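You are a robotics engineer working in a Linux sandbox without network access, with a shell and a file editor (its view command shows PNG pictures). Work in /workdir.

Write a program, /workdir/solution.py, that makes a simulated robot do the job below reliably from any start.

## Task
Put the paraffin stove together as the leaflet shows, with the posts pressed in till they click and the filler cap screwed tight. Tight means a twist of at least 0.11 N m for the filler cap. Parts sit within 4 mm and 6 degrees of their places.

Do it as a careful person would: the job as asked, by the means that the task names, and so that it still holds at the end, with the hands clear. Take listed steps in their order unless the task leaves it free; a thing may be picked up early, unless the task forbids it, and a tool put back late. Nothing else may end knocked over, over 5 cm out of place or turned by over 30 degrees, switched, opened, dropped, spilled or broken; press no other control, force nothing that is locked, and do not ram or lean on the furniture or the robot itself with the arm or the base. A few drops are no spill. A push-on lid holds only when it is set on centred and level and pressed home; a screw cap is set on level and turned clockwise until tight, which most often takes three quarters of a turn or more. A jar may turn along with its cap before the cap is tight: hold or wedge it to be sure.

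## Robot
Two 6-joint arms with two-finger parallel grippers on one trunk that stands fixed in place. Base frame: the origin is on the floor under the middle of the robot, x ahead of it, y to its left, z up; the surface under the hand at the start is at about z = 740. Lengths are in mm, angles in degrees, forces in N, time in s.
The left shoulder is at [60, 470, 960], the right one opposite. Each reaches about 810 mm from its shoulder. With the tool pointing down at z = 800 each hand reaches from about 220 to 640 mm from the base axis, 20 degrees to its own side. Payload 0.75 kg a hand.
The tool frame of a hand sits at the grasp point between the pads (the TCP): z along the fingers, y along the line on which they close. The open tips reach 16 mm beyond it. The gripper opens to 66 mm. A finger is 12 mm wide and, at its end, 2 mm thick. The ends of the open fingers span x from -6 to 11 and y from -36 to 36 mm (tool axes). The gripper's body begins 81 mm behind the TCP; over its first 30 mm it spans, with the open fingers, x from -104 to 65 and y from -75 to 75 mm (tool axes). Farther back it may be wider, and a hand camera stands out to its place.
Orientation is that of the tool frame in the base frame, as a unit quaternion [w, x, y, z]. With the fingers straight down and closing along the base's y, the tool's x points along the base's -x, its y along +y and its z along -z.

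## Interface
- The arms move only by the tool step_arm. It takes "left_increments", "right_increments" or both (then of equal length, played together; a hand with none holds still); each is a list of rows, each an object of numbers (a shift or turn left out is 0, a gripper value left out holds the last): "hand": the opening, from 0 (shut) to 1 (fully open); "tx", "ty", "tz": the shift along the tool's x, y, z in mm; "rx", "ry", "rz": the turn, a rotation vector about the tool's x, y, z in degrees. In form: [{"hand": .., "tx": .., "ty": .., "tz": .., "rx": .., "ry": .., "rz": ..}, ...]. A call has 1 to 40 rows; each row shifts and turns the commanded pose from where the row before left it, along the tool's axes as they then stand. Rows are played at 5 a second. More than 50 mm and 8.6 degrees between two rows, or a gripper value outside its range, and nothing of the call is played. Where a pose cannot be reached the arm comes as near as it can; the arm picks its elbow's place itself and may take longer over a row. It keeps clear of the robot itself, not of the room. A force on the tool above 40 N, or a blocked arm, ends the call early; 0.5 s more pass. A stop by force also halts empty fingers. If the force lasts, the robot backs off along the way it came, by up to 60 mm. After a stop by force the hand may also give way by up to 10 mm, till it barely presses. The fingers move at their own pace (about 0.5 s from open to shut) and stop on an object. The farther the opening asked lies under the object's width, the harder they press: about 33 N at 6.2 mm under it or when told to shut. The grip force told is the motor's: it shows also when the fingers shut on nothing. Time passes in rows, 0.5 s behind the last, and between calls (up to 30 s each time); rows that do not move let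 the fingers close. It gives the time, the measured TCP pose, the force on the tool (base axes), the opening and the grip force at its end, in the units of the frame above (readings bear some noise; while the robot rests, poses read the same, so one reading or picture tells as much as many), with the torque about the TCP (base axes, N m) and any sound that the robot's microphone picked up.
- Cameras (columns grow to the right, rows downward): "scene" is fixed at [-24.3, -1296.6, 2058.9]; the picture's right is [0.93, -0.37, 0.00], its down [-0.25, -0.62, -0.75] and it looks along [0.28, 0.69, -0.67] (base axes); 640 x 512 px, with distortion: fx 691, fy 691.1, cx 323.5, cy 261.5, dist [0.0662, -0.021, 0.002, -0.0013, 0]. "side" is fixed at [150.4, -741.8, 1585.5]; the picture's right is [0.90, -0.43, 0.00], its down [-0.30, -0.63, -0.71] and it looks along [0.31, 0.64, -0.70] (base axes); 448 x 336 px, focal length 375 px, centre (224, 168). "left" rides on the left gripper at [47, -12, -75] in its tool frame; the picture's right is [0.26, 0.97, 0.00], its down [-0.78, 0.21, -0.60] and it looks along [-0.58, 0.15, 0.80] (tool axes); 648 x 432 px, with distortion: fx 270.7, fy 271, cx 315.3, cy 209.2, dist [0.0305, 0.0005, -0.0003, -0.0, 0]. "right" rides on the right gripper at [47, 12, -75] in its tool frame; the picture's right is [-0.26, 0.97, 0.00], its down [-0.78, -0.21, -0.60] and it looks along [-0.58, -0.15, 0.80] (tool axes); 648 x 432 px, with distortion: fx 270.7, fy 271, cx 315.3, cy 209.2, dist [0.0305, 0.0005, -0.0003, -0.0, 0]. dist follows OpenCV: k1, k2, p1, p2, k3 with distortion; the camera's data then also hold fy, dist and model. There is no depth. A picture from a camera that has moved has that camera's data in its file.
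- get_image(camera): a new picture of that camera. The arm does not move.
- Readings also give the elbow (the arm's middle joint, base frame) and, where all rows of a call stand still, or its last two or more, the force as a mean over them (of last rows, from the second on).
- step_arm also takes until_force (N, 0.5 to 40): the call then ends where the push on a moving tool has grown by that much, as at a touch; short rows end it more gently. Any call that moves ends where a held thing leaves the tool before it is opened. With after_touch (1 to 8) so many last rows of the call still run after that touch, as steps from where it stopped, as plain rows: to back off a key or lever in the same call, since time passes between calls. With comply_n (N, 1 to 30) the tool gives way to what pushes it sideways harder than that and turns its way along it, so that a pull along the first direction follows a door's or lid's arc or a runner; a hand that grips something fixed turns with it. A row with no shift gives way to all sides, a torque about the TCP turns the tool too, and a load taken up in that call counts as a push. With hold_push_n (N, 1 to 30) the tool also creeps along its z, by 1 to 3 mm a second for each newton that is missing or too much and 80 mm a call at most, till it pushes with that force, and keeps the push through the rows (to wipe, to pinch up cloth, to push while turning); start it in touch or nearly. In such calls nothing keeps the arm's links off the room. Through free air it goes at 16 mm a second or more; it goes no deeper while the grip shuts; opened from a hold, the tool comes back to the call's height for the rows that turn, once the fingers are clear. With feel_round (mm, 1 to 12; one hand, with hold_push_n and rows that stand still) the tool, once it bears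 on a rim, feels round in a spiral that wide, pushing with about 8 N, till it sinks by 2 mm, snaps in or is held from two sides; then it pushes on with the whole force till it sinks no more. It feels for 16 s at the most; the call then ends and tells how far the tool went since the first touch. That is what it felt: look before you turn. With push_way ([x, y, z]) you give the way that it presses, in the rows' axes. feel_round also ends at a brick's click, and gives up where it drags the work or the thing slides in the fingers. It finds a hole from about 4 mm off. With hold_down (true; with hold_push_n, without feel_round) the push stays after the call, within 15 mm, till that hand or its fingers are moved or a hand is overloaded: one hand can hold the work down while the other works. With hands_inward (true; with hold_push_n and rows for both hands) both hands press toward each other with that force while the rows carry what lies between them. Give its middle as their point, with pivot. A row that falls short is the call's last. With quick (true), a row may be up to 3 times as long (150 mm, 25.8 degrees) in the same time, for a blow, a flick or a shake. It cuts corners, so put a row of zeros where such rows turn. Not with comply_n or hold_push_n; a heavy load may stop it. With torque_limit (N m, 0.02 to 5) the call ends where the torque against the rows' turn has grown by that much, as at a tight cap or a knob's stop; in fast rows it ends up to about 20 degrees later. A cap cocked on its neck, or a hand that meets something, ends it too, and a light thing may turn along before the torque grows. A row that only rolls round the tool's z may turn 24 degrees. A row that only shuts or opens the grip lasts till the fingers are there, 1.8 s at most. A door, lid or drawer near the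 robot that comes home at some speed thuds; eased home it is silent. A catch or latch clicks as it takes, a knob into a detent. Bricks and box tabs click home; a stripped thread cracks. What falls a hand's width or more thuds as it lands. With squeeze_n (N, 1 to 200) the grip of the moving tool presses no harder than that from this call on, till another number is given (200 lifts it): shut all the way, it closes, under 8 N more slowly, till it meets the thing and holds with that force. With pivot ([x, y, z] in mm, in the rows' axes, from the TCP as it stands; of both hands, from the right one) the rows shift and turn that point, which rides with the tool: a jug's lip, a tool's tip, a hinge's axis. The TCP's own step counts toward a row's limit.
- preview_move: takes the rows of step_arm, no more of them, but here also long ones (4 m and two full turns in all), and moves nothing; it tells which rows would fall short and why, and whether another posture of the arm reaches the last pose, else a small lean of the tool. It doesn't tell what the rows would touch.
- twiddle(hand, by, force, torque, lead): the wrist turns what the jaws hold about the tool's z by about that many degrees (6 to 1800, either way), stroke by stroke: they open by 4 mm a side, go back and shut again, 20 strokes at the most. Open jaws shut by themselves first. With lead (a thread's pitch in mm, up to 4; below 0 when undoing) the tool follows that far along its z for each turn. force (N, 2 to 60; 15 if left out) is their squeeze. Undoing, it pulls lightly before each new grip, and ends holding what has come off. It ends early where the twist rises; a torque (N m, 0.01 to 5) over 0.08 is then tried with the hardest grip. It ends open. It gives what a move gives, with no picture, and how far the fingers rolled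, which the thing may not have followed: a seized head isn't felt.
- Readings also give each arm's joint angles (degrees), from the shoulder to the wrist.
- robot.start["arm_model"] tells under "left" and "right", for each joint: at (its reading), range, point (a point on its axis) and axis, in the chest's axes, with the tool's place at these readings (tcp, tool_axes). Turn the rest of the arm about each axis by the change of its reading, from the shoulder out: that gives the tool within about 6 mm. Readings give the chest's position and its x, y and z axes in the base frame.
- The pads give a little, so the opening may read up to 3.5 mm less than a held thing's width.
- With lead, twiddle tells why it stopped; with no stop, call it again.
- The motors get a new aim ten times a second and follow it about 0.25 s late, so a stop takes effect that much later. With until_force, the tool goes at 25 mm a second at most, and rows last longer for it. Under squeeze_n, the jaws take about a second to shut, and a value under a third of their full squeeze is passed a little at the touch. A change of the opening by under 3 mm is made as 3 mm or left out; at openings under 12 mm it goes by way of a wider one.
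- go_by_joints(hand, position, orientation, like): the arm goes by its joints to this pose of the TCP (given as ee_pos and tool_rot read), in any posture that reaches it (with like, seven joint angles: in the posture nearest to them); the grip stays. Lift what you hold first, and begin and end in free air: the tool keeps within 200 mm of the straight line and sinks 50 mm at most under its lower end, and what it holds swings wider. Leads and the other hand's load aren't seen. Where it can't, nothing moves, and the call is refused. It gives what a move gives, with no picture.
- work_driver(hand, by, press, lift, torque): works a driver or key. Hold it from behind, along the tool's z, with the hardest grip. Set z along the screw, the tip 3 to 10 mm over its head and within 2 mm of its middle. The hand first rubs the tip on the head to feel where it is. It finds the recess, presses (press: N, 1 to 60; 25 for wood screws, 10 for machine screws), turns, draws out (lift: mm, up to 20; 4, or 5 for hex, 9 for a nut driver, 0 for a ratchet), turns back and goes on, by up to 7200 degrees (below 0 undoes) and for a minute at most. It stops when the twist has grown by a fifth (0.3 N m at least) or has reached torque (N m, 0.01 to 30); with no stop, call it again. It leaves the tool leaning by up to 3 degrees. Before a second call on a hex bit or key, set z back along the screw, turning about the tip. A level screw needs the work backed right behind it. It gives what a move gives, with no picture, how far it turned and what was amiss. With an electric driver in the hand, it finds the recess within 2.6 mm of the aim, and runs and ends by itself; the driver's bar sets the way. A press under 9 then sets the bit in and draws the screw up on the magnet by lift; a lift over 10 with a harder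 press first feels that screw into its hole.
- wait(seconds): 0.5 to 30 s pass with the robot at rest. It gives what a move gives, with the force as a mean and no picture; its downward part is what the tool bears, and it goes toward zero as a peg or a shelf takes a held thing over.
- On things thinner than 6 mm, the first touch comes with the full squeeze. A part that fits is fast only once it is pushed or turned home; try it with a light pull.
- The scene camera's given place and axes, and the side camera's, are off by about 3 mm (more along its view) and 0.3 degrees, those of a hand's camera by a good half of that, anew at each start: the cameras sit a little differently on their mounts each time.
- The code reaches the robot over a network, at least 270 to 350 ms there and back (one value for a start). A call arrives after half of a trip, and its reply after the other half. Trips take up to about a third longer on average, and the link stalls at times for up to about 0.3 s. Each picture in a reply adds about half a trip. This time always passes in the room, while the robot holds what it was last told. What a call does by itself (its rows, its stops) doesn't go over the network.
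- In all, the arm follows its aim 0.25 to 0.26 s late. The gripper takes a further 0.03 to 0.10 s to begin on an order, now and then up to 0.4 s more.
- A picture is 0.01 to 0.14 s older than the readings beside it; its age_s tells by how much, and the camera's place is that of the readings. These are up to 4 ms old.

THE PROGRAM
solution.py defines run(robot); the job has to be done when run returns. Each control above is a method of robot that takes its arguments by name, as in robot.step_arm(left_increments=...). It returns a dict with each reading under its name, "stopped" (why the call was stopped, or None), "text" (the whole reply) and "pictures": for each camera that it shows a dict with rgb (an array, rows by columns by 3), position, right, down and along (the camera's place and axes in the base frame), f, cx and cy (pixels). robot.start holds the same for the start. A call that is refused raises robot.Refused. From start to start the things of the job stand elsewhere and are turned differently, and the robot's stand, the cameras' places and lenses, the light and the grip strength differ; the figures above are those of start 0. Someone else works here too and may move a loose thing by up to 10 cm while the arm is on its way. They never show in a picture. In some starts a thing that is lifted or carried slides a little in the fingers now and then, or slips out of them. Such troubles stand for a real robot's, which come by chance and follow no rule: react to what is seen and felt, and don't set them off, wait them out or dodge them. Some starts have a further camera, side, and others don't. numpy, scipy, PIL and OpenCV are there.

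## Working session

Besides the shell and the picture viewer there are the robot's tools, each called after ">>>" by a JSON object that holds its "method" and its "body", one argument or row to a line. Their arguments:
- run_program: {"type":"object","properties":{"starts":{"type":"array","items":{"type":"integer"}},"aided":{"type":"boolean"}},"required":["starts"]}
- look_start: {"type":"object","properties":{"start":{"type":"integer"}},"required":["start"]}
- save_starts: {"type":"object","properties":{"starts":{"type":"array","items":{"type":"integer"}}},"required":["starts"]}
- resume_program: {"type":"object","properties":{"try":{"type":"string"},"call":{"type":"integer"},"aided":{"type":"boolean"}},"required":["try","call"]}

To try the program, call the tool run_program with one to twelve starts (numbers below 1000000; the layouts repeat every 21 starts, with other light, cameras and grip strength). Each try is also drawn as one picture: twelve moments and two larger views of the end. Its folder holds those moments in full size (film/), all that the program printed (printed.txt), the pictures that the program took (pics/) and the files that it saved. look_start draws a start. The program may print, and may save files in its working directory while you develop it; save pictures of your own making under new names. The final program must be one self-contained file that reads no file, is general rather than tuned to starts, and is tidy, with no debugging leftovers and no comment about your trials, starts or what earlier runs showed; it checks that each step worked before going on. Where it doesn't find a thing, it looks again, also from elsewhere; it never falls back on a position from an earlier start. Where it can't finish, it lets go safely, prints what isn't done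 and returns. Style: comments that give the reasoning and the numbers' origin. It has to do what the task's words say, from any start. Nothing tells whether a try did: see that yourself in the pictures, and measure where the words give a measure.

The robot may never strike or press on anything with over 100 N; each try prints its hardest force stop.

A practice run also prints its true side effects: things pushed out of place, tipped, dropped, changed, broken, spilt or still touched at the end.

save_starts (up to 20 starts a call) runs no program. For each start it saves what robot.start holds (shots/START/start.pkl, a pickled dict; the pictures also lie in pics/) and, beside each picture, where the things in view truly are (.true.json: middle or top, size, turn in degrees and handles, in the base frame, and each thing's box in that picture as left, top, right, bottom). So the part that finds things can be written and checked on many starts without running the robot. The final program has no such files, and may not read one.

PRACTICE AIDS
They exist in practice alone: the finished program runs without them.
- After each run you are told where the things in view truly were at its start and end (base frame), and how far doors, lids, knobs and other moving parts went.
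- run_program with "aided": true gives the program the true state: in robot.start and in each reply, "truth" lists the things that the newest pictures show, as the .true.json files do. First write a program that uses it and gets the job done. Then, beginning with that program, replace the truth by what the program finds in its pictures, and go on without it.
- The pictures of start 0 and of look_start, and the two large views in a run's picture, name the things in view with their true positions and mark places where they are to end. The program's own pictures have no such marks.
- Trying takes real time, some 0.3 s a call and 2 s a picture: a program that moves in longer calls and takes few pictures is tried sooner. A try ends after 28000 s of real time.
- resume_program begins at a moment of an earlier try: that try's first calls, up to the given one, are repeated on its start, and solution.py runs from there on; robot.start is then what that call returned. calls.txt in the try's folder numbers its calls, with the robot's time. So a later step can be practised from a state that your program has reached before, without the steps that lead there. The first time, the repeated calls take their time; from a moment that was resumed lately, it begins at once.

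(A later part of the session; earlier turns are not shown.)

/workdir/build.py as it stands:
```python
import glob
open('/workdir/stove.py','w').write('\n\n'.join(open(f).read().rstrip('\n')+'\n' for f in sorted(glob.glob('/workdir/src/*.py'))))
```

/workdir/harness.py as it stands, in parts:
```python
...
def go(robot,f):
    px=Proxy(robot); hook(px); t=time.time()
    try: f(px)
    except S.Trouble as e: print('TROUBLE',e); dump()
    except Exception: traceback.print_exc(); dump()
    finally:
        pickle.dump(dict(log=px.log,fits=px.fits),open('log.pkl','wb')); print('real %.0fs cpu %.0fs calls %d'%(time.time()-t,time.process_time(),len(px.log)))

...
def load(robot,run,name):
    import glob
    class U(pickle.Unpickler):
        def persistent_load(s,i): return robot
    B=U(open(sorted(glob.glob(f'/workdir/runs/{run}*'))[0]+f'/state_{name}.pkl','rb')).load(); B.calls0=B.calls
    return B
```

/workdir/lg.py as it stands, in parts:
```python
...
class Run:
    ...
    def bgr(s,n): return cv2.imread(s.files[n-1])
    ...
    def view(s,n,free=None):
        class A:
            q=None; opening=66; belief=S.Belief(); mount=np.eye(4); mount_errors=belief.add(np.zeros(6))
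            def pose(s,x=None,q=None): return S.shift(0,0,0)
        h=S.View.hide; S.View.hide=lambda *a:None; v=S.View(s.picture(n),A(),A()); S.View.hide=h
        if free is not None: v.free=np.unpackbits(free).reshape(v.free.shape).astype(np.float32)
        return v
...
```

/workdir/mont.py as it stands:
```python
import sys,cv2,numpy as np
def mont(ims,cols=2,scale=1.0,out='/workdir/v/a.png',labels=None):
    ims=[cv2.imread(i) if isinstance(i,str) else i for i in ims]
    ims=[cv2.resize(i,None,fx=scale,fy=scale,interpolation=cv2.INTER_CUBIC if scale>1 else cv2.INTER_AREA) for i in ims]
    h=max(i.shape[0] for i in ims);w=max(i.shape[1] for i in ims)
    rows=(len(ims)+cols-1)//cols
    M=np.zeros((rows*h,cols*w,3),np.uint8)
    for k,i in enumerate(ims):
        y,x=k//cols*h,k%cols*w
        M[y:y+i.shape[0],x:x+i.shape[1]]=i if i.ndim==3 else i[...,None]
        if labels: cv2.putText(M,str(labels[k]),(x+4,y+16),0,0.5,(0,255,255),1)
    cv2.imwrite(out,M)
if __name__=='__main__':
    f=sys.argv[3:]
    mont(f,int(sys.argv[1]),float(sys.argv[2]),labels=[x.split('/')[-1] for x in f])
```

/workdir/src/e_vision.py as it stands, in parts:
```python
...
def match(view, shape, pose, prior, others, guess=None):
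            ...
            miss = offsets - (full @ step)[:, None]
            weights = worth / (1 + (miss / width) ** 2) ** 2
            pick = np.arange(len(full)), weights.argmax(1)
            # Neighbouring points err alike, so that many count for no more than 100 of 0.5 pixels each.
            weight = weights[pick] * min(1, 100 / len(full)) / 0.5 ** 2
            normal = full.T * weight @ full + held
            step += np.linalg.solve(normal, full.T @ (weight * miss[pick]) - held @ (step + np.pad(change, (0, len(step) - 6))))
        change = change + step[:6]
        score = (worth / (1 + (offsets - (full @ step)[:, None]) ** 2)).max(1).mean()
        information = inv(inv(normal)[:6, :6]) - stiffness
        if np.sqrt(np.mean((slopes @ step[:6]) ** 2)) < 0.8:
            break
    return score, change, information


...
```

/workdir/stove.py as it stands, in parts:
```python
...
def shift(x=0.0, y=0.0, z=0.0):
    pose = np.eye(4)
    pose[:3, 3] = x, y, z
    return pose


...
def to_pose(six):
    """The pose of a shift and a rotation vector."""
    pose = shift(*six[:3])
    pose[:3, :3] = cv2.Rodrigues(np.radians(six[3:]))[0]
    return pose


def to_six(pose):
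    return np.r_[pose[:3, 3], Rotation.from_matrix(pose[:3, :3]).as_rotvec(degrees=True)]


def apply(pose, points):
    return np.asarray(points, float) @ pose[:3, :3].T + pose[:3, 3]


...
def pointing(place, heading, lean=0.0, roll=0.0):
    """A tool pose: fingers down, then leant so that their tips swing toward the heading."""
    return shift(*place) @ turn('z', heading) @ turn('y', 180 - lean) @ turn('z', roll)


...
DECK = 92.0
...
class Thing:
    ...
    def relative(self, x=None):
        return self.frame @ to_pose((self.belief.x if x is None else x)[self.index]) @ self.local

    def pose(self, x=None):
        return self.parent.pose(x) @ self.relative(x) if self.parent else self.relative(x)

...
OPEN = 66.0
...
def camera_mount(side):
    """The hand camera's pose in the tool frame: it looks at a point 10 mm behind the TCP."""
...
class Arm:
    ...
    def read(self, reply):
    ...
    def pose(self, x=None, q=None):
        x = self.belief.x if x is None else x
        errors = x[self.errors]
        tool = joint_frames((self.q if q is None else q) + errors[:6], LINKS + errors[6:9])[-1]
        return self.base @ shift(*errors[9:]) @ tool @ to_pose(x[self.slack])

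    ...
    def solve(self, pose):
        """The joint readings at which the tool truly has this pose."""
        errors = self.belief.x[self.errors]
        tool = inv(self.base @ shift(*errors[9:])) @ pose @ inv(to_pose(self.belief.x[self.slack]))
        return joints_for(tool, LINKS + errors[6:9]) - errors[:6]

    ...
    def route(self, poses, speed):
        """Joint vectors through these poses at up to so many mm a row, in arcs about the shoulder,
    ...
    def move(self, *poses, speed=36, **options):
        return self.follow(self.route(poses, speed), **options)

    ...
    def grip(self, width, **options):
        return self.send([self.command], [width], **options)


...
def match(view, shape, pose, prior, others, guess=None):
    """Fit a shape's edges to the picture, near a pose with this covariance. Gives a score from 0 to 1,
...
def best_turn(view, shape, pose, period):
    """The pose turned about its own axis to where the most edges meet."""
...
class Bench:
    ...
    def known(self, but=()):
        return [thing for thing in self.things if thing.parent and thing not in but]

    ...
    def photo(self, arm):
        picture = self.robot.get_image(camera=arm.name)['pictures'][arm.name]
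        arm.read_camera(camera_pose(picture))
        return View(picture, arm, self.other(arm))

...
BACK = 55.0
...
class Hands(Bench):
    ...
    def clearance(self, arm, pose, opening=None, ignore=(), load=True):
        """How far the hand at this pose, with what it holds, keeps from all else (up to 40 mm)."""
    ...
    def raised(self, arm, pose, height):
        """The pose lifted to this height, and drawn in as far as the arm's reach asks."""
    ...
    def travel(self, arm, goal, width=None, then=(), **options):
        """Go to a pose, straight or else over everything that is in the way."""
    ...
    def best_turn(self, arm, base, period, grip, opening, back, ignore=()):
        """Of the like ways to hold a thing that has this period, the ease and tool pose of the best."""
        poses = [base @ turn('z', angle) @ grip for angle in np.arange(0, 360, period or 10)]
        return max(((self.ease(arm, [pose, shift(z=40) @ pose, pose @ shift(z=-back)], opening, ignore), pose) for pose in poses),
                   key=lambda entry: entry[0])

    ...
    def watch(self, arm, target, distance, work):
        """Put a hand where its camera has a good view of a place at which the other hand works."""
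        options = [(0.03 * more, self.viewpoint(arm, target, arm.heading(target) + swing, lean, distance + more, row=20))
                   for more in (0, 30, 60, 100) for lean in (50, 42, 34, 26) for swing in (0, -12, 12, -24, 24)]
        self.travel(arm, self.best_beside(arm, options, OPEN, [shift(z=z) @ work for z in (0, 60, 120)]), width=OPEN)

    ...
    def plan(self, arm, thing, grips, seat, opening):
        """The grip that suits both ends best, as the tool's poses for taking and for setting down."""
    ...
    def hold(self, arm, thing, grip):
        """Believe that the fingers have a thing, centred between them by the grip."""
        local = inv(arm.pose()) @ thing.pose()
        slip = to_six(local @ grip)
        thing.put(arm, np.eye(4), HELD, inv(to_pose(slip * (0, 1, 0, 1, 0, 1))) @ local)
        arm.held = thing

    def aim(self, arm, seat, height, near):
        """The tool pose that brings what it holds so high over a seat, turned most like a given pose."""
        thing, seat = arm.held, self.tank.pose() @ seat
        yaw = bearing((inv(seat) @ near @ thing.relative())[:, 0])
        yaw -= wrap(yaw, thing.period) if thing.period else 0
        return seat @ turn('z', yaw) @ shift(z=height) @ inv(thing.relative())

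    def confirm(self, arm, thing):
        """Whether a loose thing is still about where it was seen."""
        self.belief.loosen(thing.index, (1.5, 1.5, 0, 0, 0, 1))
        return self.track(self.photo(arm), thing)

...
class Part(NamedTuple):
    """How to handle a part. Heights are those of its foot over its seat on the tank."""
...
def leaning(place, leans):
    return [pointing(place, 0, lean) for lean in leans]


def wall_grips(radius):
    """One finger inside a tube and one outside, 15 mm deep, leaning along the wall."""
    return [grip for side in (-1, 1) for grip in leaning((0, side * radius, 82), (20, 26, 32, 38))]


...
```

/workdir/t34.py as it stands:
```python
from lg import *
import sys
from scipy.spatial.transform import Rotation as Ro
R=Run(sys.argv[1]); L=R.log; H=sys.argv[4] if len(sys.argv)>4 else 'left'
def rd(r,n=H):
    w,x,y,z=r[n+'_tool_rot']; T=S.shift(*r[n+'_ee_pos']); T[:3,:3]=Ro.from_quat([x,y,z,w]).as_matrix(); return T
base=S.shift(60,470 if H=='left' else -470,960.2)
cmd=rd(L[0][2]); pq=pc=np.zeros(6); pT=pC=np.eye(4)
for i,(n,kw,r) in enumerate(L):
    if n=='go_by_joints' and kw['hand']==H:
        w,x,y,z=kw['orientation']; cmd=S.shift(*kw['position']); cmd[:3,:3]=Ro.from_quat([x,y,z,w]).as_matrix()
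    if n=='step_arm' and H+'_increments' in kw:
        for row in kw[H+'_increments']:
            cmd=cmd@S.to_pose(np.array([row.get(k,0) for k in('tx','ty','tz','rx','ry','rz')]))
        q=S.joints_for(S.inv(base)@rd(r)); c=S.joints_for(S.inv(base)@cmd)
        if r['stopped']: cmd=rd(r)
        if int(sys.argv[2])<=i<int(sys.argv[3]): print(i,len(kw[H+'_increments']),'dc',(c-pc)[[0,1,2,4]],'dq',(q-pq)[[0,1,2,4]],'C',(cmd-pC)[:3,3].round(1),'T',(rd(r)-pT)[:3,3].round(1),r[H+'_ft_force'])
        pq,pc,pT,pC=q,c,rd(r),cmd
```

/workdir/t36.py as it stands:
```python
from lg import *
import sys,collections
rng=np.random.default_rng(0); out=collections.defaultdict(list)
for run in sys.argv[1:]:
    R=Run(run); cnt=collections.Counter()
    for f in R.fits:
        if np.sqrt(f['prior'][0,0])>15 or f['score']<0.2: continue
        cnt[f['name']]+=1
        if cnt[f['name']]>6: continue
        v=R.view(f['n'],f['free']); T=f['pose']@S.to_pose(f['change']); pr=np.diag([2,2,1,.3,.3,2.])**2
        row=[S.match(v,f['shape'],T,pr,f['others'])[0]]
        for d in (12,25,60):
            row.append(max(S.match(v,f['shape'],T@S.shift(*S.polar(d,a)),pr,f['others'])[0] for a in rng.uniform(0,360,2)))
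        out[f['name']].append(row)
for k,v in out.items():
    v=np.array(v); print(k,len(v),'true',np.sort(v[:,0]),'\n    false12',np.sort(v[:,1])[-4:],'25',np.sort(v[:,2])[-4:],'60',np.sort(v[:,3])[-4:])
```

>>> {"method": "resume_program", "body": {
  "try": "019_start0",
  "call": 325,
  "aided": true
}}

```text
start 0: the program ran to its end; ended at 784 s after 61 calls; force stops 0; side effects: wick jacket is still touched; picture: runs/023_start0/film.png
truly, at the start (base frame, mm): stove tank middle [494.0, 38.0, 790.0], turned -94.0 degrees; wick middle [569.0, 321.0, 803.0], turned -96.0 degrees; wick middle [565.0, 287.0, 803.0], turned -96.0 degrees; wick middle [562.0, 253.0, 803.0], turned -96.0 degrees; wick middle [559.0, 219.0, 803.0], turned -96.0 degrees; wick middle [604.0, 317.0, 803.0], turned -96.0 degrees; wick middle [601.0, 283.0, 803.0], turned -96.0 degrees; wick middle [598.0, 249.0, 803.0], turned -96.0 degrees; wick middle [594.0, 216.0, 803.0], turned -96.0 degrees; narrow sleeve middle [385.0, -161.0, 780.0], turned -94.0 degrees; wide sleeve middle [548.0, -320.0, 780.0], turned -76.0 degrees; heat jacket middle [544.0, -176.0, 780.0], turned -90.0 degrees; flame spreader middle [292.0, -81.0, 752.0], turned -85.0 degrees; drip plate middle [366.0, 308.0, 748.0], turned -89.0 degrees; pot support middle [359.0, -334.0, 756.0], turned -92.0 degrees; post middle [622.0, 465.0, 814.0], turned -95.0 degrees
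truly, at the end (base frame, mm): stove tank middle [494.0, 39.0, 790.0], turned -94.0 degrees; wick middle [530.0, 51.0, 803.0], turned -81.0 degrees; wick middle [511.0, 73.0, 803.0], turned -49.0 degrees; wick middle [482.0, 75.0, 803.0], turned -45.0 degrees; wick middle [460.0, 56.0, 803.0], turned -168.0 degrees; wick middle [458.0, 27.0, 803.0], turned -79.0 degrees; wick middle [478.0, 5.0, 803.0], turned -79.0 degrees; wick middle [506.0, 3.0, 803.0], turned -59.0 degrees; wick middle [528.0, 22.0, 803.0], turned -94.0 degrees; narrow sleeve middle [347.0, -207.0, 769.0], turned -61.0 degrees; wide sleeve middle [495.0, 41.0, 872.0], turned 65.0 degrees; heat jacket middle [544.0, -173.0, 824.0], turned -94.0 degrees; flame spreader middle [292.0, -81.0, 752.0], turned -85.0 degrees; drip plate middle [366.0, 308.0, 748.0], turned -89.0 degrees; pot support middle [359.0, -334.0, 756.0], turned -92.0 degrees; post middle [622.0, 465.0, 814.0], turned -95.0 degrees
plan narrow sleeve 12.3 38.0 [ 50.  66.  47. -16. 102. 153.] [49. 57. 46. -1. 41.  5.]
confirm [0.5]
grasp [0.78 0.29 3.88] opening 56.7
  [9] !! step_arm stopped in row 9 (right hand): the held thing left the tool; the commanded pose is now the measured one ['stopped in row 9 (right hand): the held thing left the tool; the commanded pose is now the measured one']
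held narrow sleeve [0. 0. 0. 0. 0. 0.] [0.42, 0.09, 0.48, 0.1] [500.41  38.45  -3.82]
  lower -0.8,-2.4,7.5 0.0,-0.9,2.9 -0.1,-0.3,1.7 -1.1,-0.1,-2.5 -1.1,0.2,-4.5 -0.7,0.7,-6.0 -1.0,0.6,-9.0 z -3.0 tilt 0.2 [0.2 1.4 1.1]
check narrow sleeve [ -1.84  -0.22  -4.84   0.41   0.49 150.35] [0.43, 0.11, 0.52, 0.03]
plan wide sleeve 2.4 38.0 [ 30.  62.  52. -26.  94. 136.] [44. 56. 45.  3. 42. -2.]
confirm [0.03, 0.53]
grasp [1.07 0.35 2.41] opening 2.0
held wide sleeve [-1.41  0.13  0.36  0.66 -5.86  1.26] [0.41, 0.26, 0.0, 0.55] [500.24  37.82  -3.96]
held wide sleeve [-1.45  0.15  0.33  0.63 -5.91  1.19] [0.41, 0.43, 0.39, 0.62] [500.1   38.26  -3.92]
  lower -0.8,-0.8,9.5 -0.2,-0.4,6.8 -0.3,-0.4,4.4 -0.7,-0.0,-2.4 -0.9,-0.3,-5.5 -0.7,-0.4,-8.2 -0.2,0.9,-8.1 0.8,1.4,-8.0/4 0.8,1.6,-8.0/5 z 1.0 tilt 0.6 [-0.7 -0.1  6. ]
check wide sleeve [  0.67   1.87   0.55  -0.19  -0.05 148.81] [0.43, 0.49, 0.43, 0.6]
plan heat jacket -0.4 38.0 [ 18.  52.  73.  44.  30. -64.] [42. 56. 45.  5. 42. -5.]
confirm [0.6, 0.51]
grasp [ 0.29 -0.02  0.01] opening 1.5
TROUBLE the right hand has no free way
== saved end at call 386 t=783.5
real 97s cpu 7s calls 62
```

View /workdir/runs/023_start0/film.png

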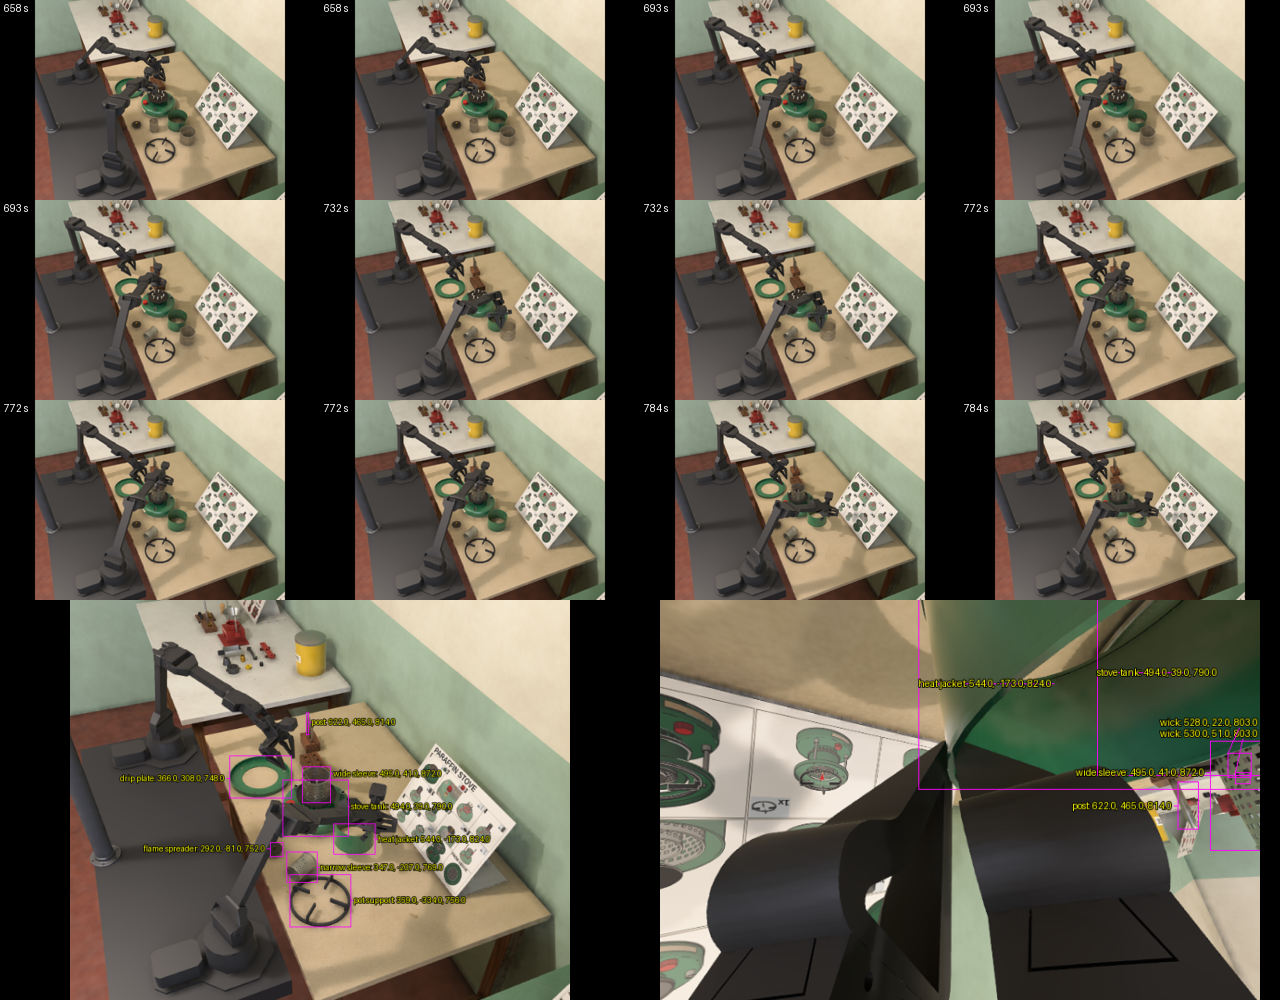

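```bash
cd /workdir && cat runs/023_start0/printed.txt | head -30; python3 t34.py 023 0 12 right; python3 - <<'E'
from lg import *
R=Run('023')
for i,(n,kw,r) in enumerate(R.log[:12]): print(i,n,r.get('t'),r.get('right_opening'),r.get('right_grasp_force'),r.get('heard'),r.get('right_ee_pos'))
E
```

```text
plan narrow sleeve 12.3 38.0 [ 50.  66.  47. -16. 102. 153.] [49. 57. 46. -1. 41.  5.]
confirm [0.5]
grasp [0.78 0.29 3.88] opening 56.7
  [9] !! step_arm stopped in row 9 (right hand): the held thing left the tool; the commanded pose is now the measured one ['stopped in row 9 (right hand): the held thing left the tool; the commanded pose is now the measured one']
held narrow sleeve [0. 0. 0. 0. 0. 0.] [0.42, 0.09, 0.48, 0.1] [500.41  38.45  -3.82]
  lower -0.8,-2.4,7.5 0.0,-0.9,2.9 -0.1,-0.3,1.7 -1.1,-0.1,-2.5 -1.1,0.2,-4.5 -0.7,0.7,-6.0 -1.0,0.6,-9.0 z -3.0 tilt 0.2 [0.2 1.4 1.1]
check narrow sleeve [ -1.84  -0.22  -4.84   0.41   0.49 150.35] [0.43, 0.11, 0.52, 0.03]
plan wide sleeve 2.4 38.0 [ 30.  62.  52. -26.  94. 136.] [44. 56. 45.  3. 42. -2.]
confirm [0.03, 0.53]
grasp [1.07 0.35 2.41] opening 2.0
held wide sleeve [-1.41  0.13  0.36  0.66 -5.86  1.26] [0.41, 0.26, 0.0, 0.55] [500.24  37.82  -3.96]
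held wide sleeve [-1.45  0.15  0.33  0.63 -5.91  1.19] [0.41, 0.43, 0.39, 0.62] [500.1   38.26  -3.92]
  lower -0.8,-0.8,9.5 -0.2,-0.4,6.8 -0.3,-0.4,4.4 -0.7,-0.0,-2.4 -0.9,-0.3,-5.5 -0.7,-0.4,-8.2 -0.2,0.9,-8.1 0.8,1.4,-8.0/4 0.8,1.6,-8.0/5 z 1.0 tilt 0.6 [-0.7 -0.1  6. ]
check wide sleeve [  0.67   1.87   0.55  -0.19  -0.05 148.81] [0.43, 0.49, 0.43, 0.6]
plan heat jacket -0.4 38.0 [ 18.  52.  73.  44.  30. -64.] [42. 56. 45.  5. 42. -5.]
confirm [0.6, 0.51]
grasp [ 0.29 -0.02  0.01] opening 1.5
TROUBLE the right hand has no free way
== saved end at call 386 t=783.5
real 97s cpu 7s calls 62
4 34 dc [ 51.46  70.14  28.27 116.  ] dq [ 51.55  71.84  28.2  116.12] C [ 394.4 -132.   862.8] T [ 392.  -134.1  849.3] [1.4, 2.5, 0.1]
6 7 dc [ -1.73  -5.56  19.2  -13.68] dq [ -1.76  -5.25  19.19 -13.73] C [ -5.7 -33.9 -41.7] T [ -7.1 -35.1 -43.4] [0.2, 1.1, -0.9]
7 4 dc [ 0.02 -0.07 -0.   -0.03] dq [-0.03 -0.31  0.12 -0.21] C [0.1 0.4 0.5] T [0.7 0.5 1.6] [-1.2, -1.3, -0.6]
8 1 dc [ 0. -0.  0.  0.] dq [-0.    0.05 -0.15  0.13] C [ 0. -0.  0.] T [0.1 0.2 0.3] [-1.1, -1.2, -0.1]
9 9 dc [-0.12 -4.06 -1.42  5.65] dq [ 0.04 -4.1  -0.98  5.36] C [-3.8 -3.8 31.7] T [-0.8 -0.9 45.6] [0.8, 2.2, -2.0]
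11 39 dc [ -0.65  -6.53  -4.32 -61.78] dq [ -0.88  -6.79  -4.32 -61.39] C [116.1 202.8 100.5] T [115.6 200.7  80. ] [2.9, 2.8, 0.7]
0 start 658.6 65.9 0.0 None [398.0, -74.3, 993.3]
1 go_by_joints 660.7 65.9 0.0 None [398.0, -74.3, 993.3]
2 step_arm 664.2 65.9 0.0 None [398.0, -74.3, 993.3]
3 go_by_joints 665.4 65.9 0.1 None [398.0, -75.3, 992.7]
4 step_arm 673.2 65.9 0.1 None [392.0, -134.1, 849.3]
5 get_image None None None None None
6 step_arm 676.4 65.9 0.1 None [384.9, -169.2, 805.9]
7 step_arm 678.1 65.9 0.1 None [385.6, -168.7, 807.5]
8 step_arm 679.8 56.7 12.5 None [385.7, -168.5, 807.8]
9 step_arm 682.2 48.9 0.0 None [384.9, -169.4, 853.4]
10 go_by_joints 683.3 24.9 0.1 None [385.0, -169.4, 853.6]
11 step_arm 692.3 0.0 22.7 None [500.5, 31.3, 933.4]
```

```bash
cd /workdir && cat > solution.py <<'E'
import sys; sys.path.insert(0,'/workdir')
from harness import *
from stove import *
def f(robot):
    B=load(robot,'019_start0','wicks'); L,R=B.left,B.right; L.pair=R.pair=L,R; L.read(robot.start); R.read(robot.start); L.anchored=R.anchored=False
    part=Part(leaning((0, 0, 70), (26, 32, 38, 44)), OPEN, 57, 15, hover=42, entry=6, play=1.5, release=OPEN); th=B.narrow
    take,put=B.plan(R,th,part.grips,shift(z=DECK),66); grip=inv(th.pose())@take
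    B.travel(R,take@shift(z=-BACK),width=66); B.confirm(R,th)
    B.watch(L,apply(th.pose(),(0,0,70)),260,take)
    R.move(th.pose()@grip,speed=24); R.move(th.pose()@grip); B.photo(R); R.grip(0,squeeze_n=15); B.photo(R); B.photo(L); B.hold(R,th,grip)
    for k in range(6):
        r=R.move(shift(z=12)@R.pose(),speed=14); print(R.opening,r['right_grasp_force'],R.force); B.photo(R)
        if r['stopped']: break
    B.photo(L)
def run(robot): go(robot,f)
E
```

```text
(no output)
```

>>> {"method": "resume_program", "body": {
  "try": "019_start0",
  "call": 325,
  "aided": true
}}

```text
start 0: the program ran to its end; ended at 661 s after 1 calls; force stops 0; side effects: none; picture: runs/024_start0/film.png
truly, at the start (base frame, mm): stove tank middle [494.0, 38.0, 790.0], turned -94.0 degrees; wick middle [569.0, 321.0, 803.0], turned -96.0 degrees; wick middle [565.0, 287.0, 803.0], turned -96.0 degrees; wick middle [562.0, 253.0, 803.0], turned -96.0 degrees; wick middle [559.0, 219.0, 803.0], turned -96.0 degrees; wick middle [604.0, 317.0, 803.0], turned -96.0 degrees; wick middle [601.0, 283.0, 803.0], turned -96.0 degrees; wick middle [598.0, 249.0, 803.0], turned -96.0 degrees; wick middle [594.0, 216.0, 803.0], turned -96.0 degrees; narrow sleeve middle [385.0, -161.0, 780.0], turned -94.0 degrees; wide sleeve middle [548.0, -320.0, 780.0], turned -76.0 degrees; heat jacket middle [544.0, -176.0, 780.0], turned -90.0 degrees; flame spreader middle [292.0, -81.0, 752.0], turned -85.0 degrees; drip plate middle [366.0, 308.0, 748.0], turned -89.0 degrees; pot support middle [359.0, -334.0, 756.0], turned -92.0 degrees; post middle [622.0, 465.0, 814.0], turned -95.0 degrees
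truly, at the end (base frame, mm): stove tank middle [494.0, 39.0, 790.0], turned -94.0 degrees; wick middle [530.0, 51.0, 803.0], turned -81.0 degrees; wick middle [511.0, 73.0, 803.0], turned -49.0 degrees; wick middle [482.0, 75.0, 803.0], turned -45.0 degrees; wick middle [460.0, 56.0, 803.0], turned -168.0 degrees; wick middle [458.0, 27.0, 803.0], turned -79.0 degrees; wick middle [478.0, 5.0, 803.0], turned -79.0 degrees; wick middle [506.0, 3.0, 803.0], turned -59.0 degrees; wick middle [528.0, 22.0, 803.0], turned -94.0 degrees; narrow sleeve middle [385.0, -161.0, 780.0], turned -94.0 degrees; wide sleeve middle [548.0, -320.0, 780.0], turned -76.0 degrees; heat jacket middle [544.0, -176.0, 780.0], turned -90.0 degrees; flame spreader middle [292.0, -81.0, 752.0], turned -85.0 degrees; drip plate middle [366.0, 308.0, 748.0], turned -89.0 degrees; pot support middle [359.0, -334.0, 756.0], turned -92.0 degrees; post middle [620.0, 433.0, 814.0], turned -95.0 degrees
plan narrow sleeve 12.3 38.0 [ 50.  66.  47. -16. 102. 153.] [49. 57. 46. -1. 41.  5.]
TROUBLE the right hand has no free way
real 2s cpu 2s calls 2
```

```bash
cd /workdir && python3 - <<'E'
from lg import *
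R=Run('024'); mont([R.bgr(n) for n in range(2,len(R.pc)+1)],3,0.7)
E
```

```text
Traceback (most recent call last):
  File "<stdin>", line 2, in <module>
  File "/workdir/mont.py", line 5, in mont
    h=max(i.shape[0] for i in ims);w=max(i.shape[1] for i in ims)
ValueError: max() iterable argument is empty
```

View /workdir/v/a.png

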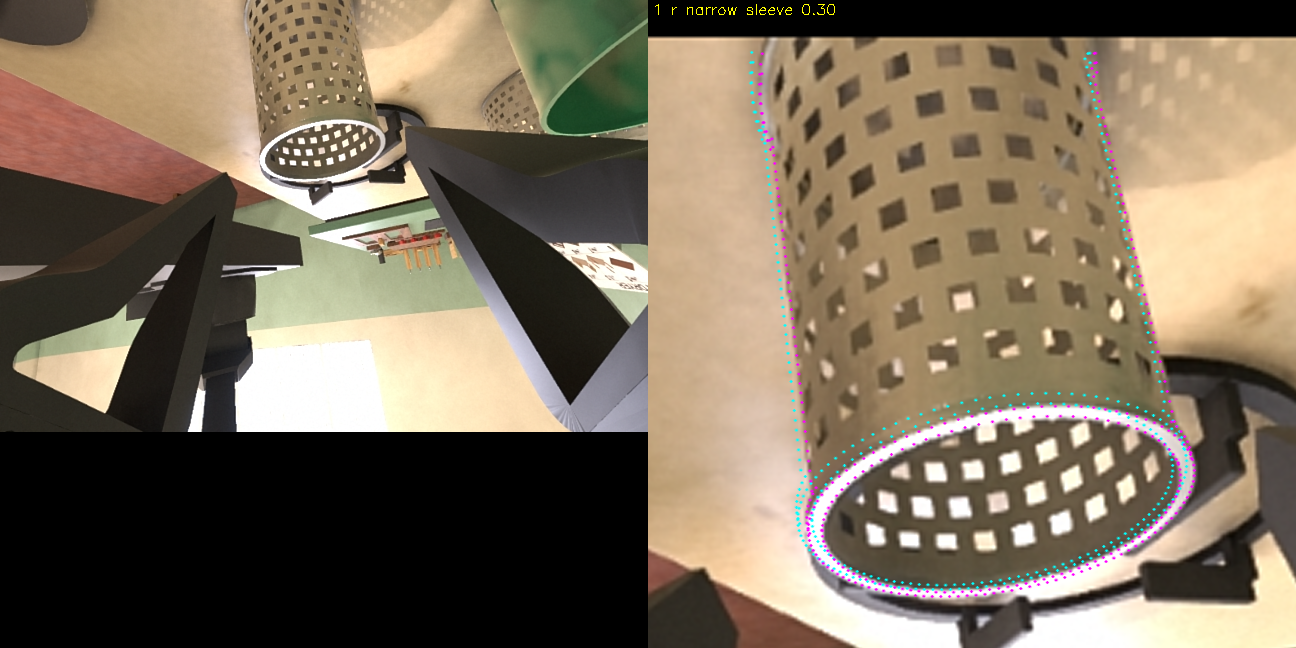

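```bash
cd /workdir && sed -i "s/    B.travel(R,take@shift(z=-BACK),width=66); B.confirm/    B.travel(L,B.home(L)); B.travel(R,take@shift(z=-BACK),width=66); B.confirm/; s/^    B.watch(L.*$//; s/; B.photo(L); B.hold/; B.hold/; s/^    B.photo(L)//" solution.py
```

```text
(no output)
```

>>> {"method": "resume_program", "body": {
  "try": "019_start0",
  "call": 325,
  "aided": true
}}

```text
start 0: the program ran to its end; ended at 697 s after 22 calls; force stops 0; side effects: wick inner is still touched; picture: runs/025_start0/film.png
truly, at the start (base frame, mm): stove tank middle [494.0, 38.0, 790.0], turned -94.0 degrees; wick middle [569.0, 321.0, 803.0], turned -96.0 degrees; wick middle [565.0, 287.0, 803.0], turned -96.0 degrees; wick middle [562.0, 253.0, 803.0], turned -96.0 degrees; wick middle [559.0, 219.0, 803.0], turned -96.0 degrees; wick middle [604.0, 317.0, 803.0], turned -96.0 degrees; wick middle [601.0, 283.0, 803.0], turned -96.0 degrees; wick middle [598.0, 249.0, 803.0], turned -96.0 degrees; wick middle [594.0, 216.0, 803.0], turned -96.0 degrees; narrow sleeve middle [385.0, -161.0, 780.0], turned -94.0 degrees; wide sleeve middle [548.0, -320.0, 780.0], turned -76.0 degrees; heat jacket middle [544.0, -176.0, 780.0], turned -90.0 degrees; flame spreader middle [292.0, -81.0, 752.0], turned -85.0 degrees; drip plate middle [366.0, 308.0, 748.0], turned -89.0 degrees; pot support middle [359.0, -334.0, 756.0], turned -92.0 degrees; post middle [622.0, 465.0, 814.0], turned -95.0 degrees
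truly, at the end (base frame, mm): stove tank middle [494.0, 39.0, 790.0], turned -94.0 degrees; wick middle [530.0, 51.0, 803.0], turned -81.0 degrees; wick middle [506.0, 3.0, 803.0], turned -59.0 degrees; wick middle [528.0, 22.0, 803.0], turned -94.0 degrees; narrow sleeve middle [378.0, -167.0, 829.0], turned -95.0 degrees; wide sleeve middle [548.0, -320.0, 780.0], turned -76.0 degrees; heat jacket middle [544.0, -176.0, 780.0], turned -90.0 degrees; flame spreader middle [292.0, -81.0, 752.0], turned -85.0 degrees; drip plate middle [366.0, 308.0, 748.0], turned -89.0 degrees; pot support middle [359.0, -334.0, 756.0], turned -92.0 degrees; post middle [622.0, 465.0, 814.0], turned -95.0 degrees; post middle [620.0, 433.0, 814.0], turned -95.0 degrees; post middle [617.0, 401.0, 814.0], turned -95.0 degrees; filler cap middle [399.0, 45.0, 805.0], turned -2.0 degrees; wick block middle [575.0, 265.0, 760.0], turned -91.0 degrees; post block middle [620.0, 433.0, 760.0], turned -95.0 degrees
plan narrow sleeve 12.3 38.0 [ 50.  66.  47. -16. 102. 153.] [49. 57. 46. -1. 41.  5.]
56.6 12.9 [ 1.5  2.3 -0.6]
56.6 12.6 [ 2.2  2.9 -0.5]
56.6 12.8 [ 2.3  3.1 -2.2]
56.6 12.3 [ 0.8  0.8 -0.8]
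56.6 12.6 [-0.9 -1.6 -1.6]
56.6 12.7 [ 1.1  1.1 -1.1]
real 40s cpu 2s calls 23
```

```bash
cd /workdir && python3 - <<'E'
from lg import *
R=Run('025'); mont([R.bgr(n) for n in range(1,len(R.pc)+1)],3,0.7)
E
```

```text
(no output)
```

View /workdir/v/a.png

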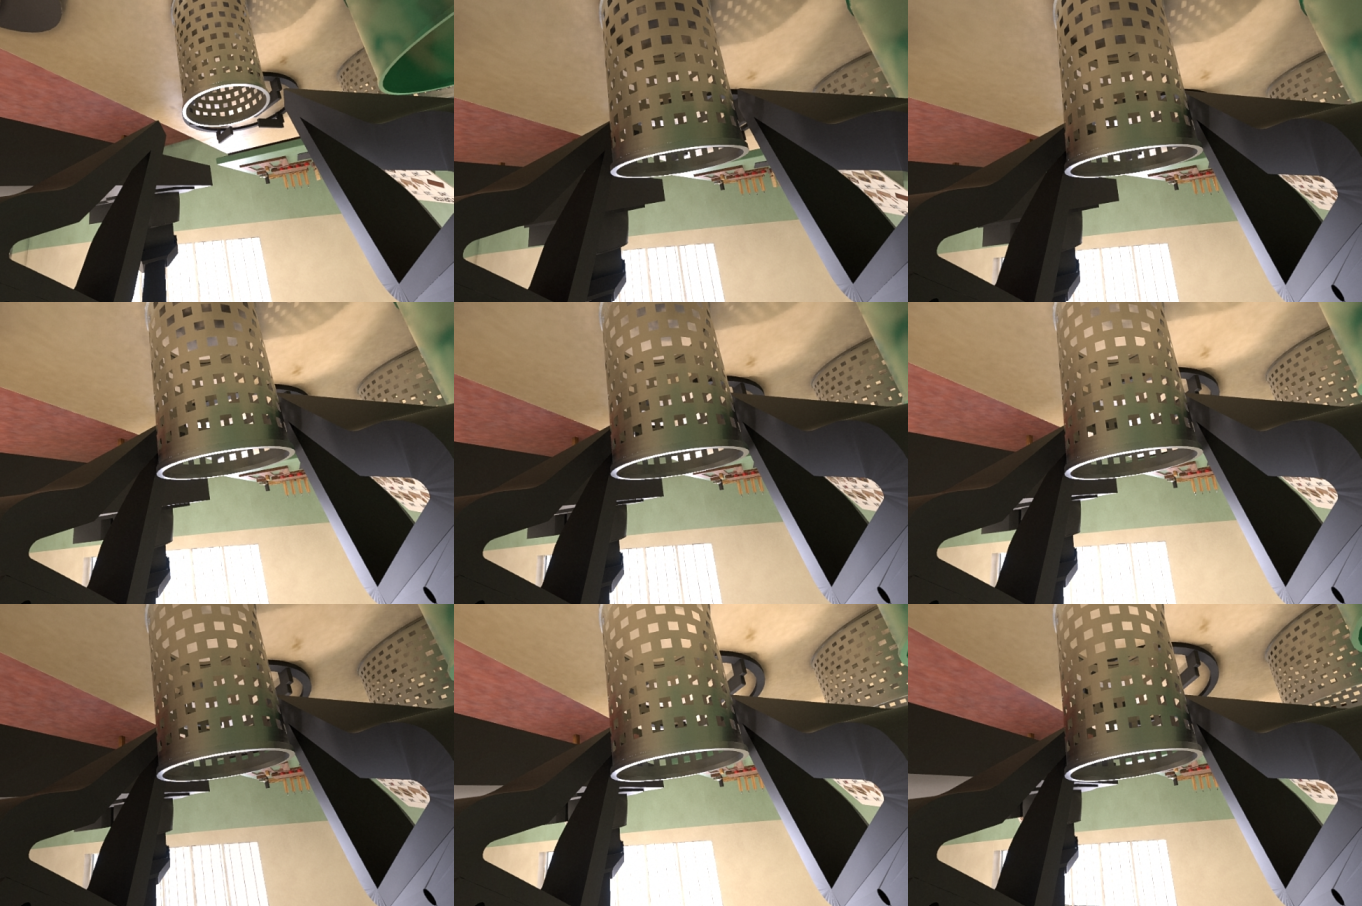

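```bash
cd /workdir && python3 - <<'E'
from lg import *
R=Run('025'); f=R.fits[0]; T0=f['pose']@S.to_pose(f['change'])
M=S.camera_mount(-1); T=S.inv(M)@S.inv(S.pointing((0,0,70),0,38)); ims=[]
for n in range(2,len(R.pc)+1):
    v=R.view(n); pr=np.diag([3,3,3,2,2,.1])**2
    sc,ch,info=S.match(v,S.NARROW,T,pr,[]); T=T@S.to_pose(ch); print(n,round(sc,2),S.to_six(M@T@S.pointing((0,0,70),0,38)))
E
cat > solution.py <<'E'
import sys; sys.path.insert(0,'/workdir')
from harness import *
from stove import *
def f(robot):
    B=load(robot,'019_start0','wicks'); L,R=B.left,B.right; L.pair=R.pair=L,R; L.read(robot.start); R.read(robot.start); L.anchored=R.anchored=False
    part=Part(leaning((0, 0, 70), (26, 32, 38, 44)), OPEN, 57, 15, hover=42, entry=6, play=1.5, release=OPEN); th=B.narrow
    B.take(R,th,part,shift(z=DECK),230); print(R.opening); B.photo(R)
def run(robot): go(robot,f)
E
```

```text
2 0.41 [-1.69  0.31 -5.57 -0.4   0.73  0.31]
3 0.4 [-1.63  0.3  -5.37 -0.37  0.74  0.29]
4 0.39 [-1.61  0.3  -5.39 -0.39  0.75  0.3 ]
5 0.39 [-1.61  0.3  -5.33 -0.36  0.85  0.28]
6 0.4 [-1.61  0.3  -5.37 -0.35  0.8   0.27]
7 0.4 [-1.61  0.28 -5.36 -0.35  0.82  0.27]
8 0.39 [-1.59  0.31 -5.38 -0.36  0.83  0.28]
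9 0.38 [-1.6   0.32 -5.38 -0.34  0.83  0.27]
```

>>> {"method": "resume_program", "body": {
  "try": "019_start0",
  "call": 325,
  "aided": true
}}

```text
start 0: the program ran to its end; ended at 683 s after 10 calls; force stops 0; side effects: wick inner is still touched; picture: runs/026_start0/film.png
truly, at the start (base frame, mm): stove tank middle [494.0, 38.0, 790.0], turned -94.0 degrees; wick middle [569.0, 321.0, 803.0], turned -96.0 degrees; wick middle [565.0, 287.0, 803.0], turned -96.0 degrees; wick middle [562.0, 253.0, 803.0], turned -96.0 degrees; wick middle [559.0, 219.0, 803.0], turned -96.0 degrees; wick middle [604.0, 317.0, 803.0], turned -96.0 degrees; wick middle [601.0, 283.0, 803.0], turned -96.0 degrees; wick middle [598.0, 249.0, 803.0], turned -96.0 degrees; wick middle [594.0, 216.0, 803.0], turned -96.0 degrees; narrow sleeve middle [385.0, -161.0, 780.0], turned -94.0 degrees; wide sleeve middle [548.0, -320.0, 780.0], turned -76.0 degrees; heat jacket middle [544.0, -176.0, 780.0], turned -90.0 degrees; flame spreader middle [292.0, -81.0, 752.0], turned -85.0 degrees; drip plate middle [366.0, 308.0, 748.0], turned -89.0 degrees; pot support middle [359.0, -334.0, 756.0], turned -92.0 degrees; post middle [622.0, 465.0, 814.0], turned -95.0 degrees
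truly, at the end (base frame, mm): stove tank middle [494.0, 39.0, 790.0], turned -94.0 degrees; wick middle [530.0, 51.0, 803.0], turned -81.0 degrees; wick middle [506.0, 3.0, 803.0], turned -59.0 degrees; wick middle [528.0, 22.0, 803.0], turned -94.0 degrees; narrow sleeve middle [385.0, -163.0, 826.0], turned -94.0 degrees; wide sleeve middle [548.0, -320.0, 780.0], turned -76.0 degrees; heat jacket middle [544.0, -176.0, 780.0], turned -90.0 degrees; flame spreader middle [292.0, -81.0, 752.0], turned -85.0 degrees; drip plate middle [366.0, 308.0, 748.0], turned -89.0 degrees; pot support middle [359.0, -334.0, 756.0], turned -92.0 degrees; post middle [622.0, 465.0, 814.0], turned -95.0 degrees; post middle [620.0, 433.0, 814.0], turned -95.0 degrees; post middle [617.0, 401.0, 814.0], turned -95.0 degrees; filler cap middle [399.0, 45.0, 805.0], turned -2.0 degrees; wick block middle [575.0, 265.0, 760.0], turned -91.0 degrees
plan narrow sleeve 12.3 38.0 [ 50.  66.  47. -16. 102. 153.] [49. 57. 46. -1. 41.  5.]
confirm [0.5]
grasp [1.07 0.48 4.93] opening 56.6
56.6
real 25s cpu 2s calls 11
```

```bash
cd /workdir && cat > t37.py <<'E'
from harness import *
from stove import *
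B=load(None,'023','end'); L,R=B.left,B.right
part=Part(wall_grips(65), 22, 3.5, 30, hover=95, entry=7, play=1.2, release=12); deck=shift(z=DECK)
put=B.best_turn(R,B.tank.pose()@deck,0,inv(R.held.relative()),22,0,[B.jacket,L])[1]
goal=B.aim(R,deck,95,put); start=R.pose(); print(R.solve(start),R.solve(goal),L.q,L.pose()[:3,3],B.clearance(R,start),B.clearance(R,goal))
for h in (goal[2,3],goal[2,3]+30,goal[2,3]+60):
    way=[B.raised(R,p,h) for p in (start,goal)]
    print(h,np.array([B.clearance(R,R.pose(q=q)) for q in R.route(way+[goal],25)]).round())
    print(h,np.array([B.clearance(R,R.pose(q=q),ignore=[L]) for q in R.route(way+[goal],25)]).round())
print([(t.name,t.pose()[:3,3]) for t in B.known()])
E
python3 t37.py
```

```text
[ 18.26  47.28  71.32  36.53  35.67 -56.15] [42.4  55.02 29.18  4.16 59.77 -3.77] [-43.17  24.3   88.87  -4.49  35.4   -1.99] [425.18 105.81 950.36] 35.44092544688226 8.884422868839838
1008.2223651448049 [35. 35. 35. 36. 40. 40. 40. 40. 40. 40. 40. 40. 14. 14. 14. 14. 14. 14. 14. 11.  9.]
1008.2223651448049 [35. 35. 35. 36. 40. 40. 40. 40. 40. 40. 40. 40. 14. 14. 14. 14. 14. 14. 14. 14. 14.]
1038.2223651448048 [35. 35. 35. 36. 38. 40. 40. 40. 40. 40. 40. 40. 40. 40. 40. 40. 40. 40. 33. 20.  9.  7.  7.  8.  9.]
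1038.2223651448048 [35. 35. 35. 36. 38. 40. 40. 40. 40. 40. 40. 40. 40. 40. 40. 40. 40. 40. 40. 40. 40. 29. 21. 16. 14.]
1068.2223651448048 [35. 35. 35. 35. 37. 40. 40. 40. 40. 40. 40. 40. 40. 40. 40. 40. 40. 40. 36. 16.  3.  5. 12.  8.  7.  7.  8.  9.]
1068.2223651448048 [35. 35. 35. 35. 37. 40. 40. 40. 40. 40. 40. 40. 40. 40. 40. 40. 40. 40. 40. 40. 40. 40. 40. 38. 28. 21. 16. 14.]
[('tank', array([500.11,  38.32, 739.25])), ('filler cap', array([404.91,  44.81, 796.73])), ('drip plate', array([373.69, 307.38, 738.62])), ('wick rack', array([582.03, 265.79, 738.2 ])), ('post rack', array([627.55, 432.13, 738.35])), ('narrow sleeve', array([498.23,  38.42, 826.41])), ('wide sleeve', array([500.86,  40.35, 831.82])), ('heat jacket', array([ 546.2 , -177.  ,  782.22])), ('flame spreader', array([298.5 , -80.52, 739.53])), ('pot support', array([ 365.02, -332.37,  739.93])), ('wick', array([536.08,  50.48, 744.87])), ('wick', array([517.03,  72.36, 744.63])), ('wick', array([488.02,  74.37, 744.62])), ('wick', array([466.13,  55.25, 744.74])), ('wick', array([464.09,  26.24, 744.91])), ('wick', array([483.17,   4.31, 744.84])), ('wick', array([512.17,   2.31, 744.7 ])), ('wick', array([534.13,  21.36, 744.56]))]
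```

```bash
cd /workdir && python3 - <<'E'
s=open('src/e_vision.py').read()
s=s.replace("""        score = (worth / (1 + (offsets - (full @ step)[:, None]) ** 2)).max(1).mean()
""","""        # In a busy patch edges are met anywhere, so what is met 3 pixels aside is taken off.
        on, before, behind = ((worth / (1 + (offsets - (full @ step)[:, None] + aside) ** 2)).max(1).mean() for aside in (0, -3, 3))
        score = on - (before + behind) / 2
""")
open('src/e_vision.py','w').write(s)
E
python3 build.py; sed -i 's/for d in (12,25,60)/for d in (20,35,60)/' t36.py; time python3 t36.py 019 022 023 013_start4 013_start9
```

```text
tank 24 true [0.23 0.25 0.29 0.31 0.31 0.32 0.32 0.32 0.32 0.32 0.33 0.34 0.34 0.34 0.35 0.35 0.35 0.35 0.35 0.38 0.38 0.39 0.4  0.42] 
    false12 [0.02 0.02 0.02 0.03] 25 [0.01 0.02 0.02 0.03] 60 [0.01 0.01 0.01 0.04]
pot support 3 true [0.19 0.49 0.56] 
    false12 [0.01 0.04 0.07] 25 [0.   0.02 0.03] 60 [0.   0.02 0.03]
heat jacket 5 true [0.29 0.35 0.38 0.38 0.55] 
    false12 [0.02 0.03 0.03 0.03] 25 [0.01 0.02 0.02 0.03] 60 [0.01 0.02 0.02 0.02]
wide sleeve 10 true [0.18 0.28 0.34 0.35 0.36 0.38 0.41 0.41 0.42 0.46] 
    false12 [0.07 0.08 0.09 0.14] 25 [0.05 0.06 0.07 0.11] 60 [0.07 0.07 0.16 0.24]
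flame spreader 2 true [0.31 0.44] 
    false12 [0.   0.03] 25 [0.   0.02] 60 [0.   0.02]
narrow sleeve 3 true [0.4  0.4  0.42] 
    false12 [0.02 0.05 0.07] 25 [0.03 0.05 0.05] 60 [0.06 0.06 0.07]
drip plate 4 true [0.37 0.38 0.49 0.5 ] 
    false12 [0.02 0.02 0.02 0.03] 25 [0.   0.01 0.01 0.02] 60 [0.01 0.01 0.01 0.01]
wick rack 12 true [0.15 0.27 0.38 0.41 0.41 0.42 0.42 0.42 0.43 0.48 0.49 0.54] 
    false12 [0.07 0.1  0.11 0.29] 25 [0.27 0.27 0.29 0.31] 60 [0.05 0.06 0.07 0.08]
post rack 12 true [0.25 0.31 0.32 0.33 0.35 0.36 0.44 0.47 0.51 0.53 0.53 0.55] 
    false12 [0.16 0.18 0.19 0.21] 25 [0.2  0.2  0.24 0.29] 60 [0.11 0.12 0.13 0.18]
filler cap 4 true [0.29 0.34 0.57 0.6 ] 
    false12 [-0.01  0.01  0.01  0.01] 25 [0.01 0.01 0.01 0.02] 60 [0.   0.   0.01 0.02]
wick 6 true [0.37 0.44 0.55 0.56 0.63 0.63] 
    false12 [0.04 0.05 0.23 0.23] 25 [0.06 0.07 0.12 0.14] 60 [0.02 0.03 0.19 0.2 ]
support 4 true [0.45 0.47 0.53 0.55] 
    false12 [0.04 0.04 0.08 0.09] 25 [0.   0.01 0.01 0.04] 60 [0.   0.   0.01 0.02]
jacket 8 true [0.28 0.32 0.33 0.34 0.34 0.36 0.39 0.43] 
    false12 [0.01 0.02 0.02 0.04] 25 [0.02 0.02 0.03 0.08] 60 [0.02 0.02 0.05 0.12]
wide 8 true [0.29 0.3  0.33 0.34 0.35 0.36 0.37 0.41] 
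    false12 [0.03 0.04 0.06 0.06] 25 [0.04 0.05 0.05 0.07] 60 [0.04 0.04 0.07 0.1 ]
spreader 4 true [0.39 0.45 0.54 0.57] 
    false12 [0.01 0.02 0.02 0.03] 25 [0.   0.02 0.02 0.02] 60 [0.01 0.01 0.02 0.03]
narrow 4 true [0.38 0.45 0.5  0.5 ] 
    false12 [0.02 0.02 0.03 0.09] 25 [0.   0.02 0.07 0.09] 60 [0.02 0.05 0.06 0.07]
plate 8 true [0.37 0.41 0.41 0.44 0.44 0.5  0.51 0.53] 
    false12 [0.01 0.01 0.02 0.04] 25 [0.02 0.02 0.03 0.04] 60 [0.02 0.02 0.03 0.05]
cap 2 true [0.37 0.41] 
    false12 [0.   0.01] 25 [0.01 0.02] 60 [-0.    0.01]
real	0m41.423s
user	1m8.976s
sys	0m1.461s
```

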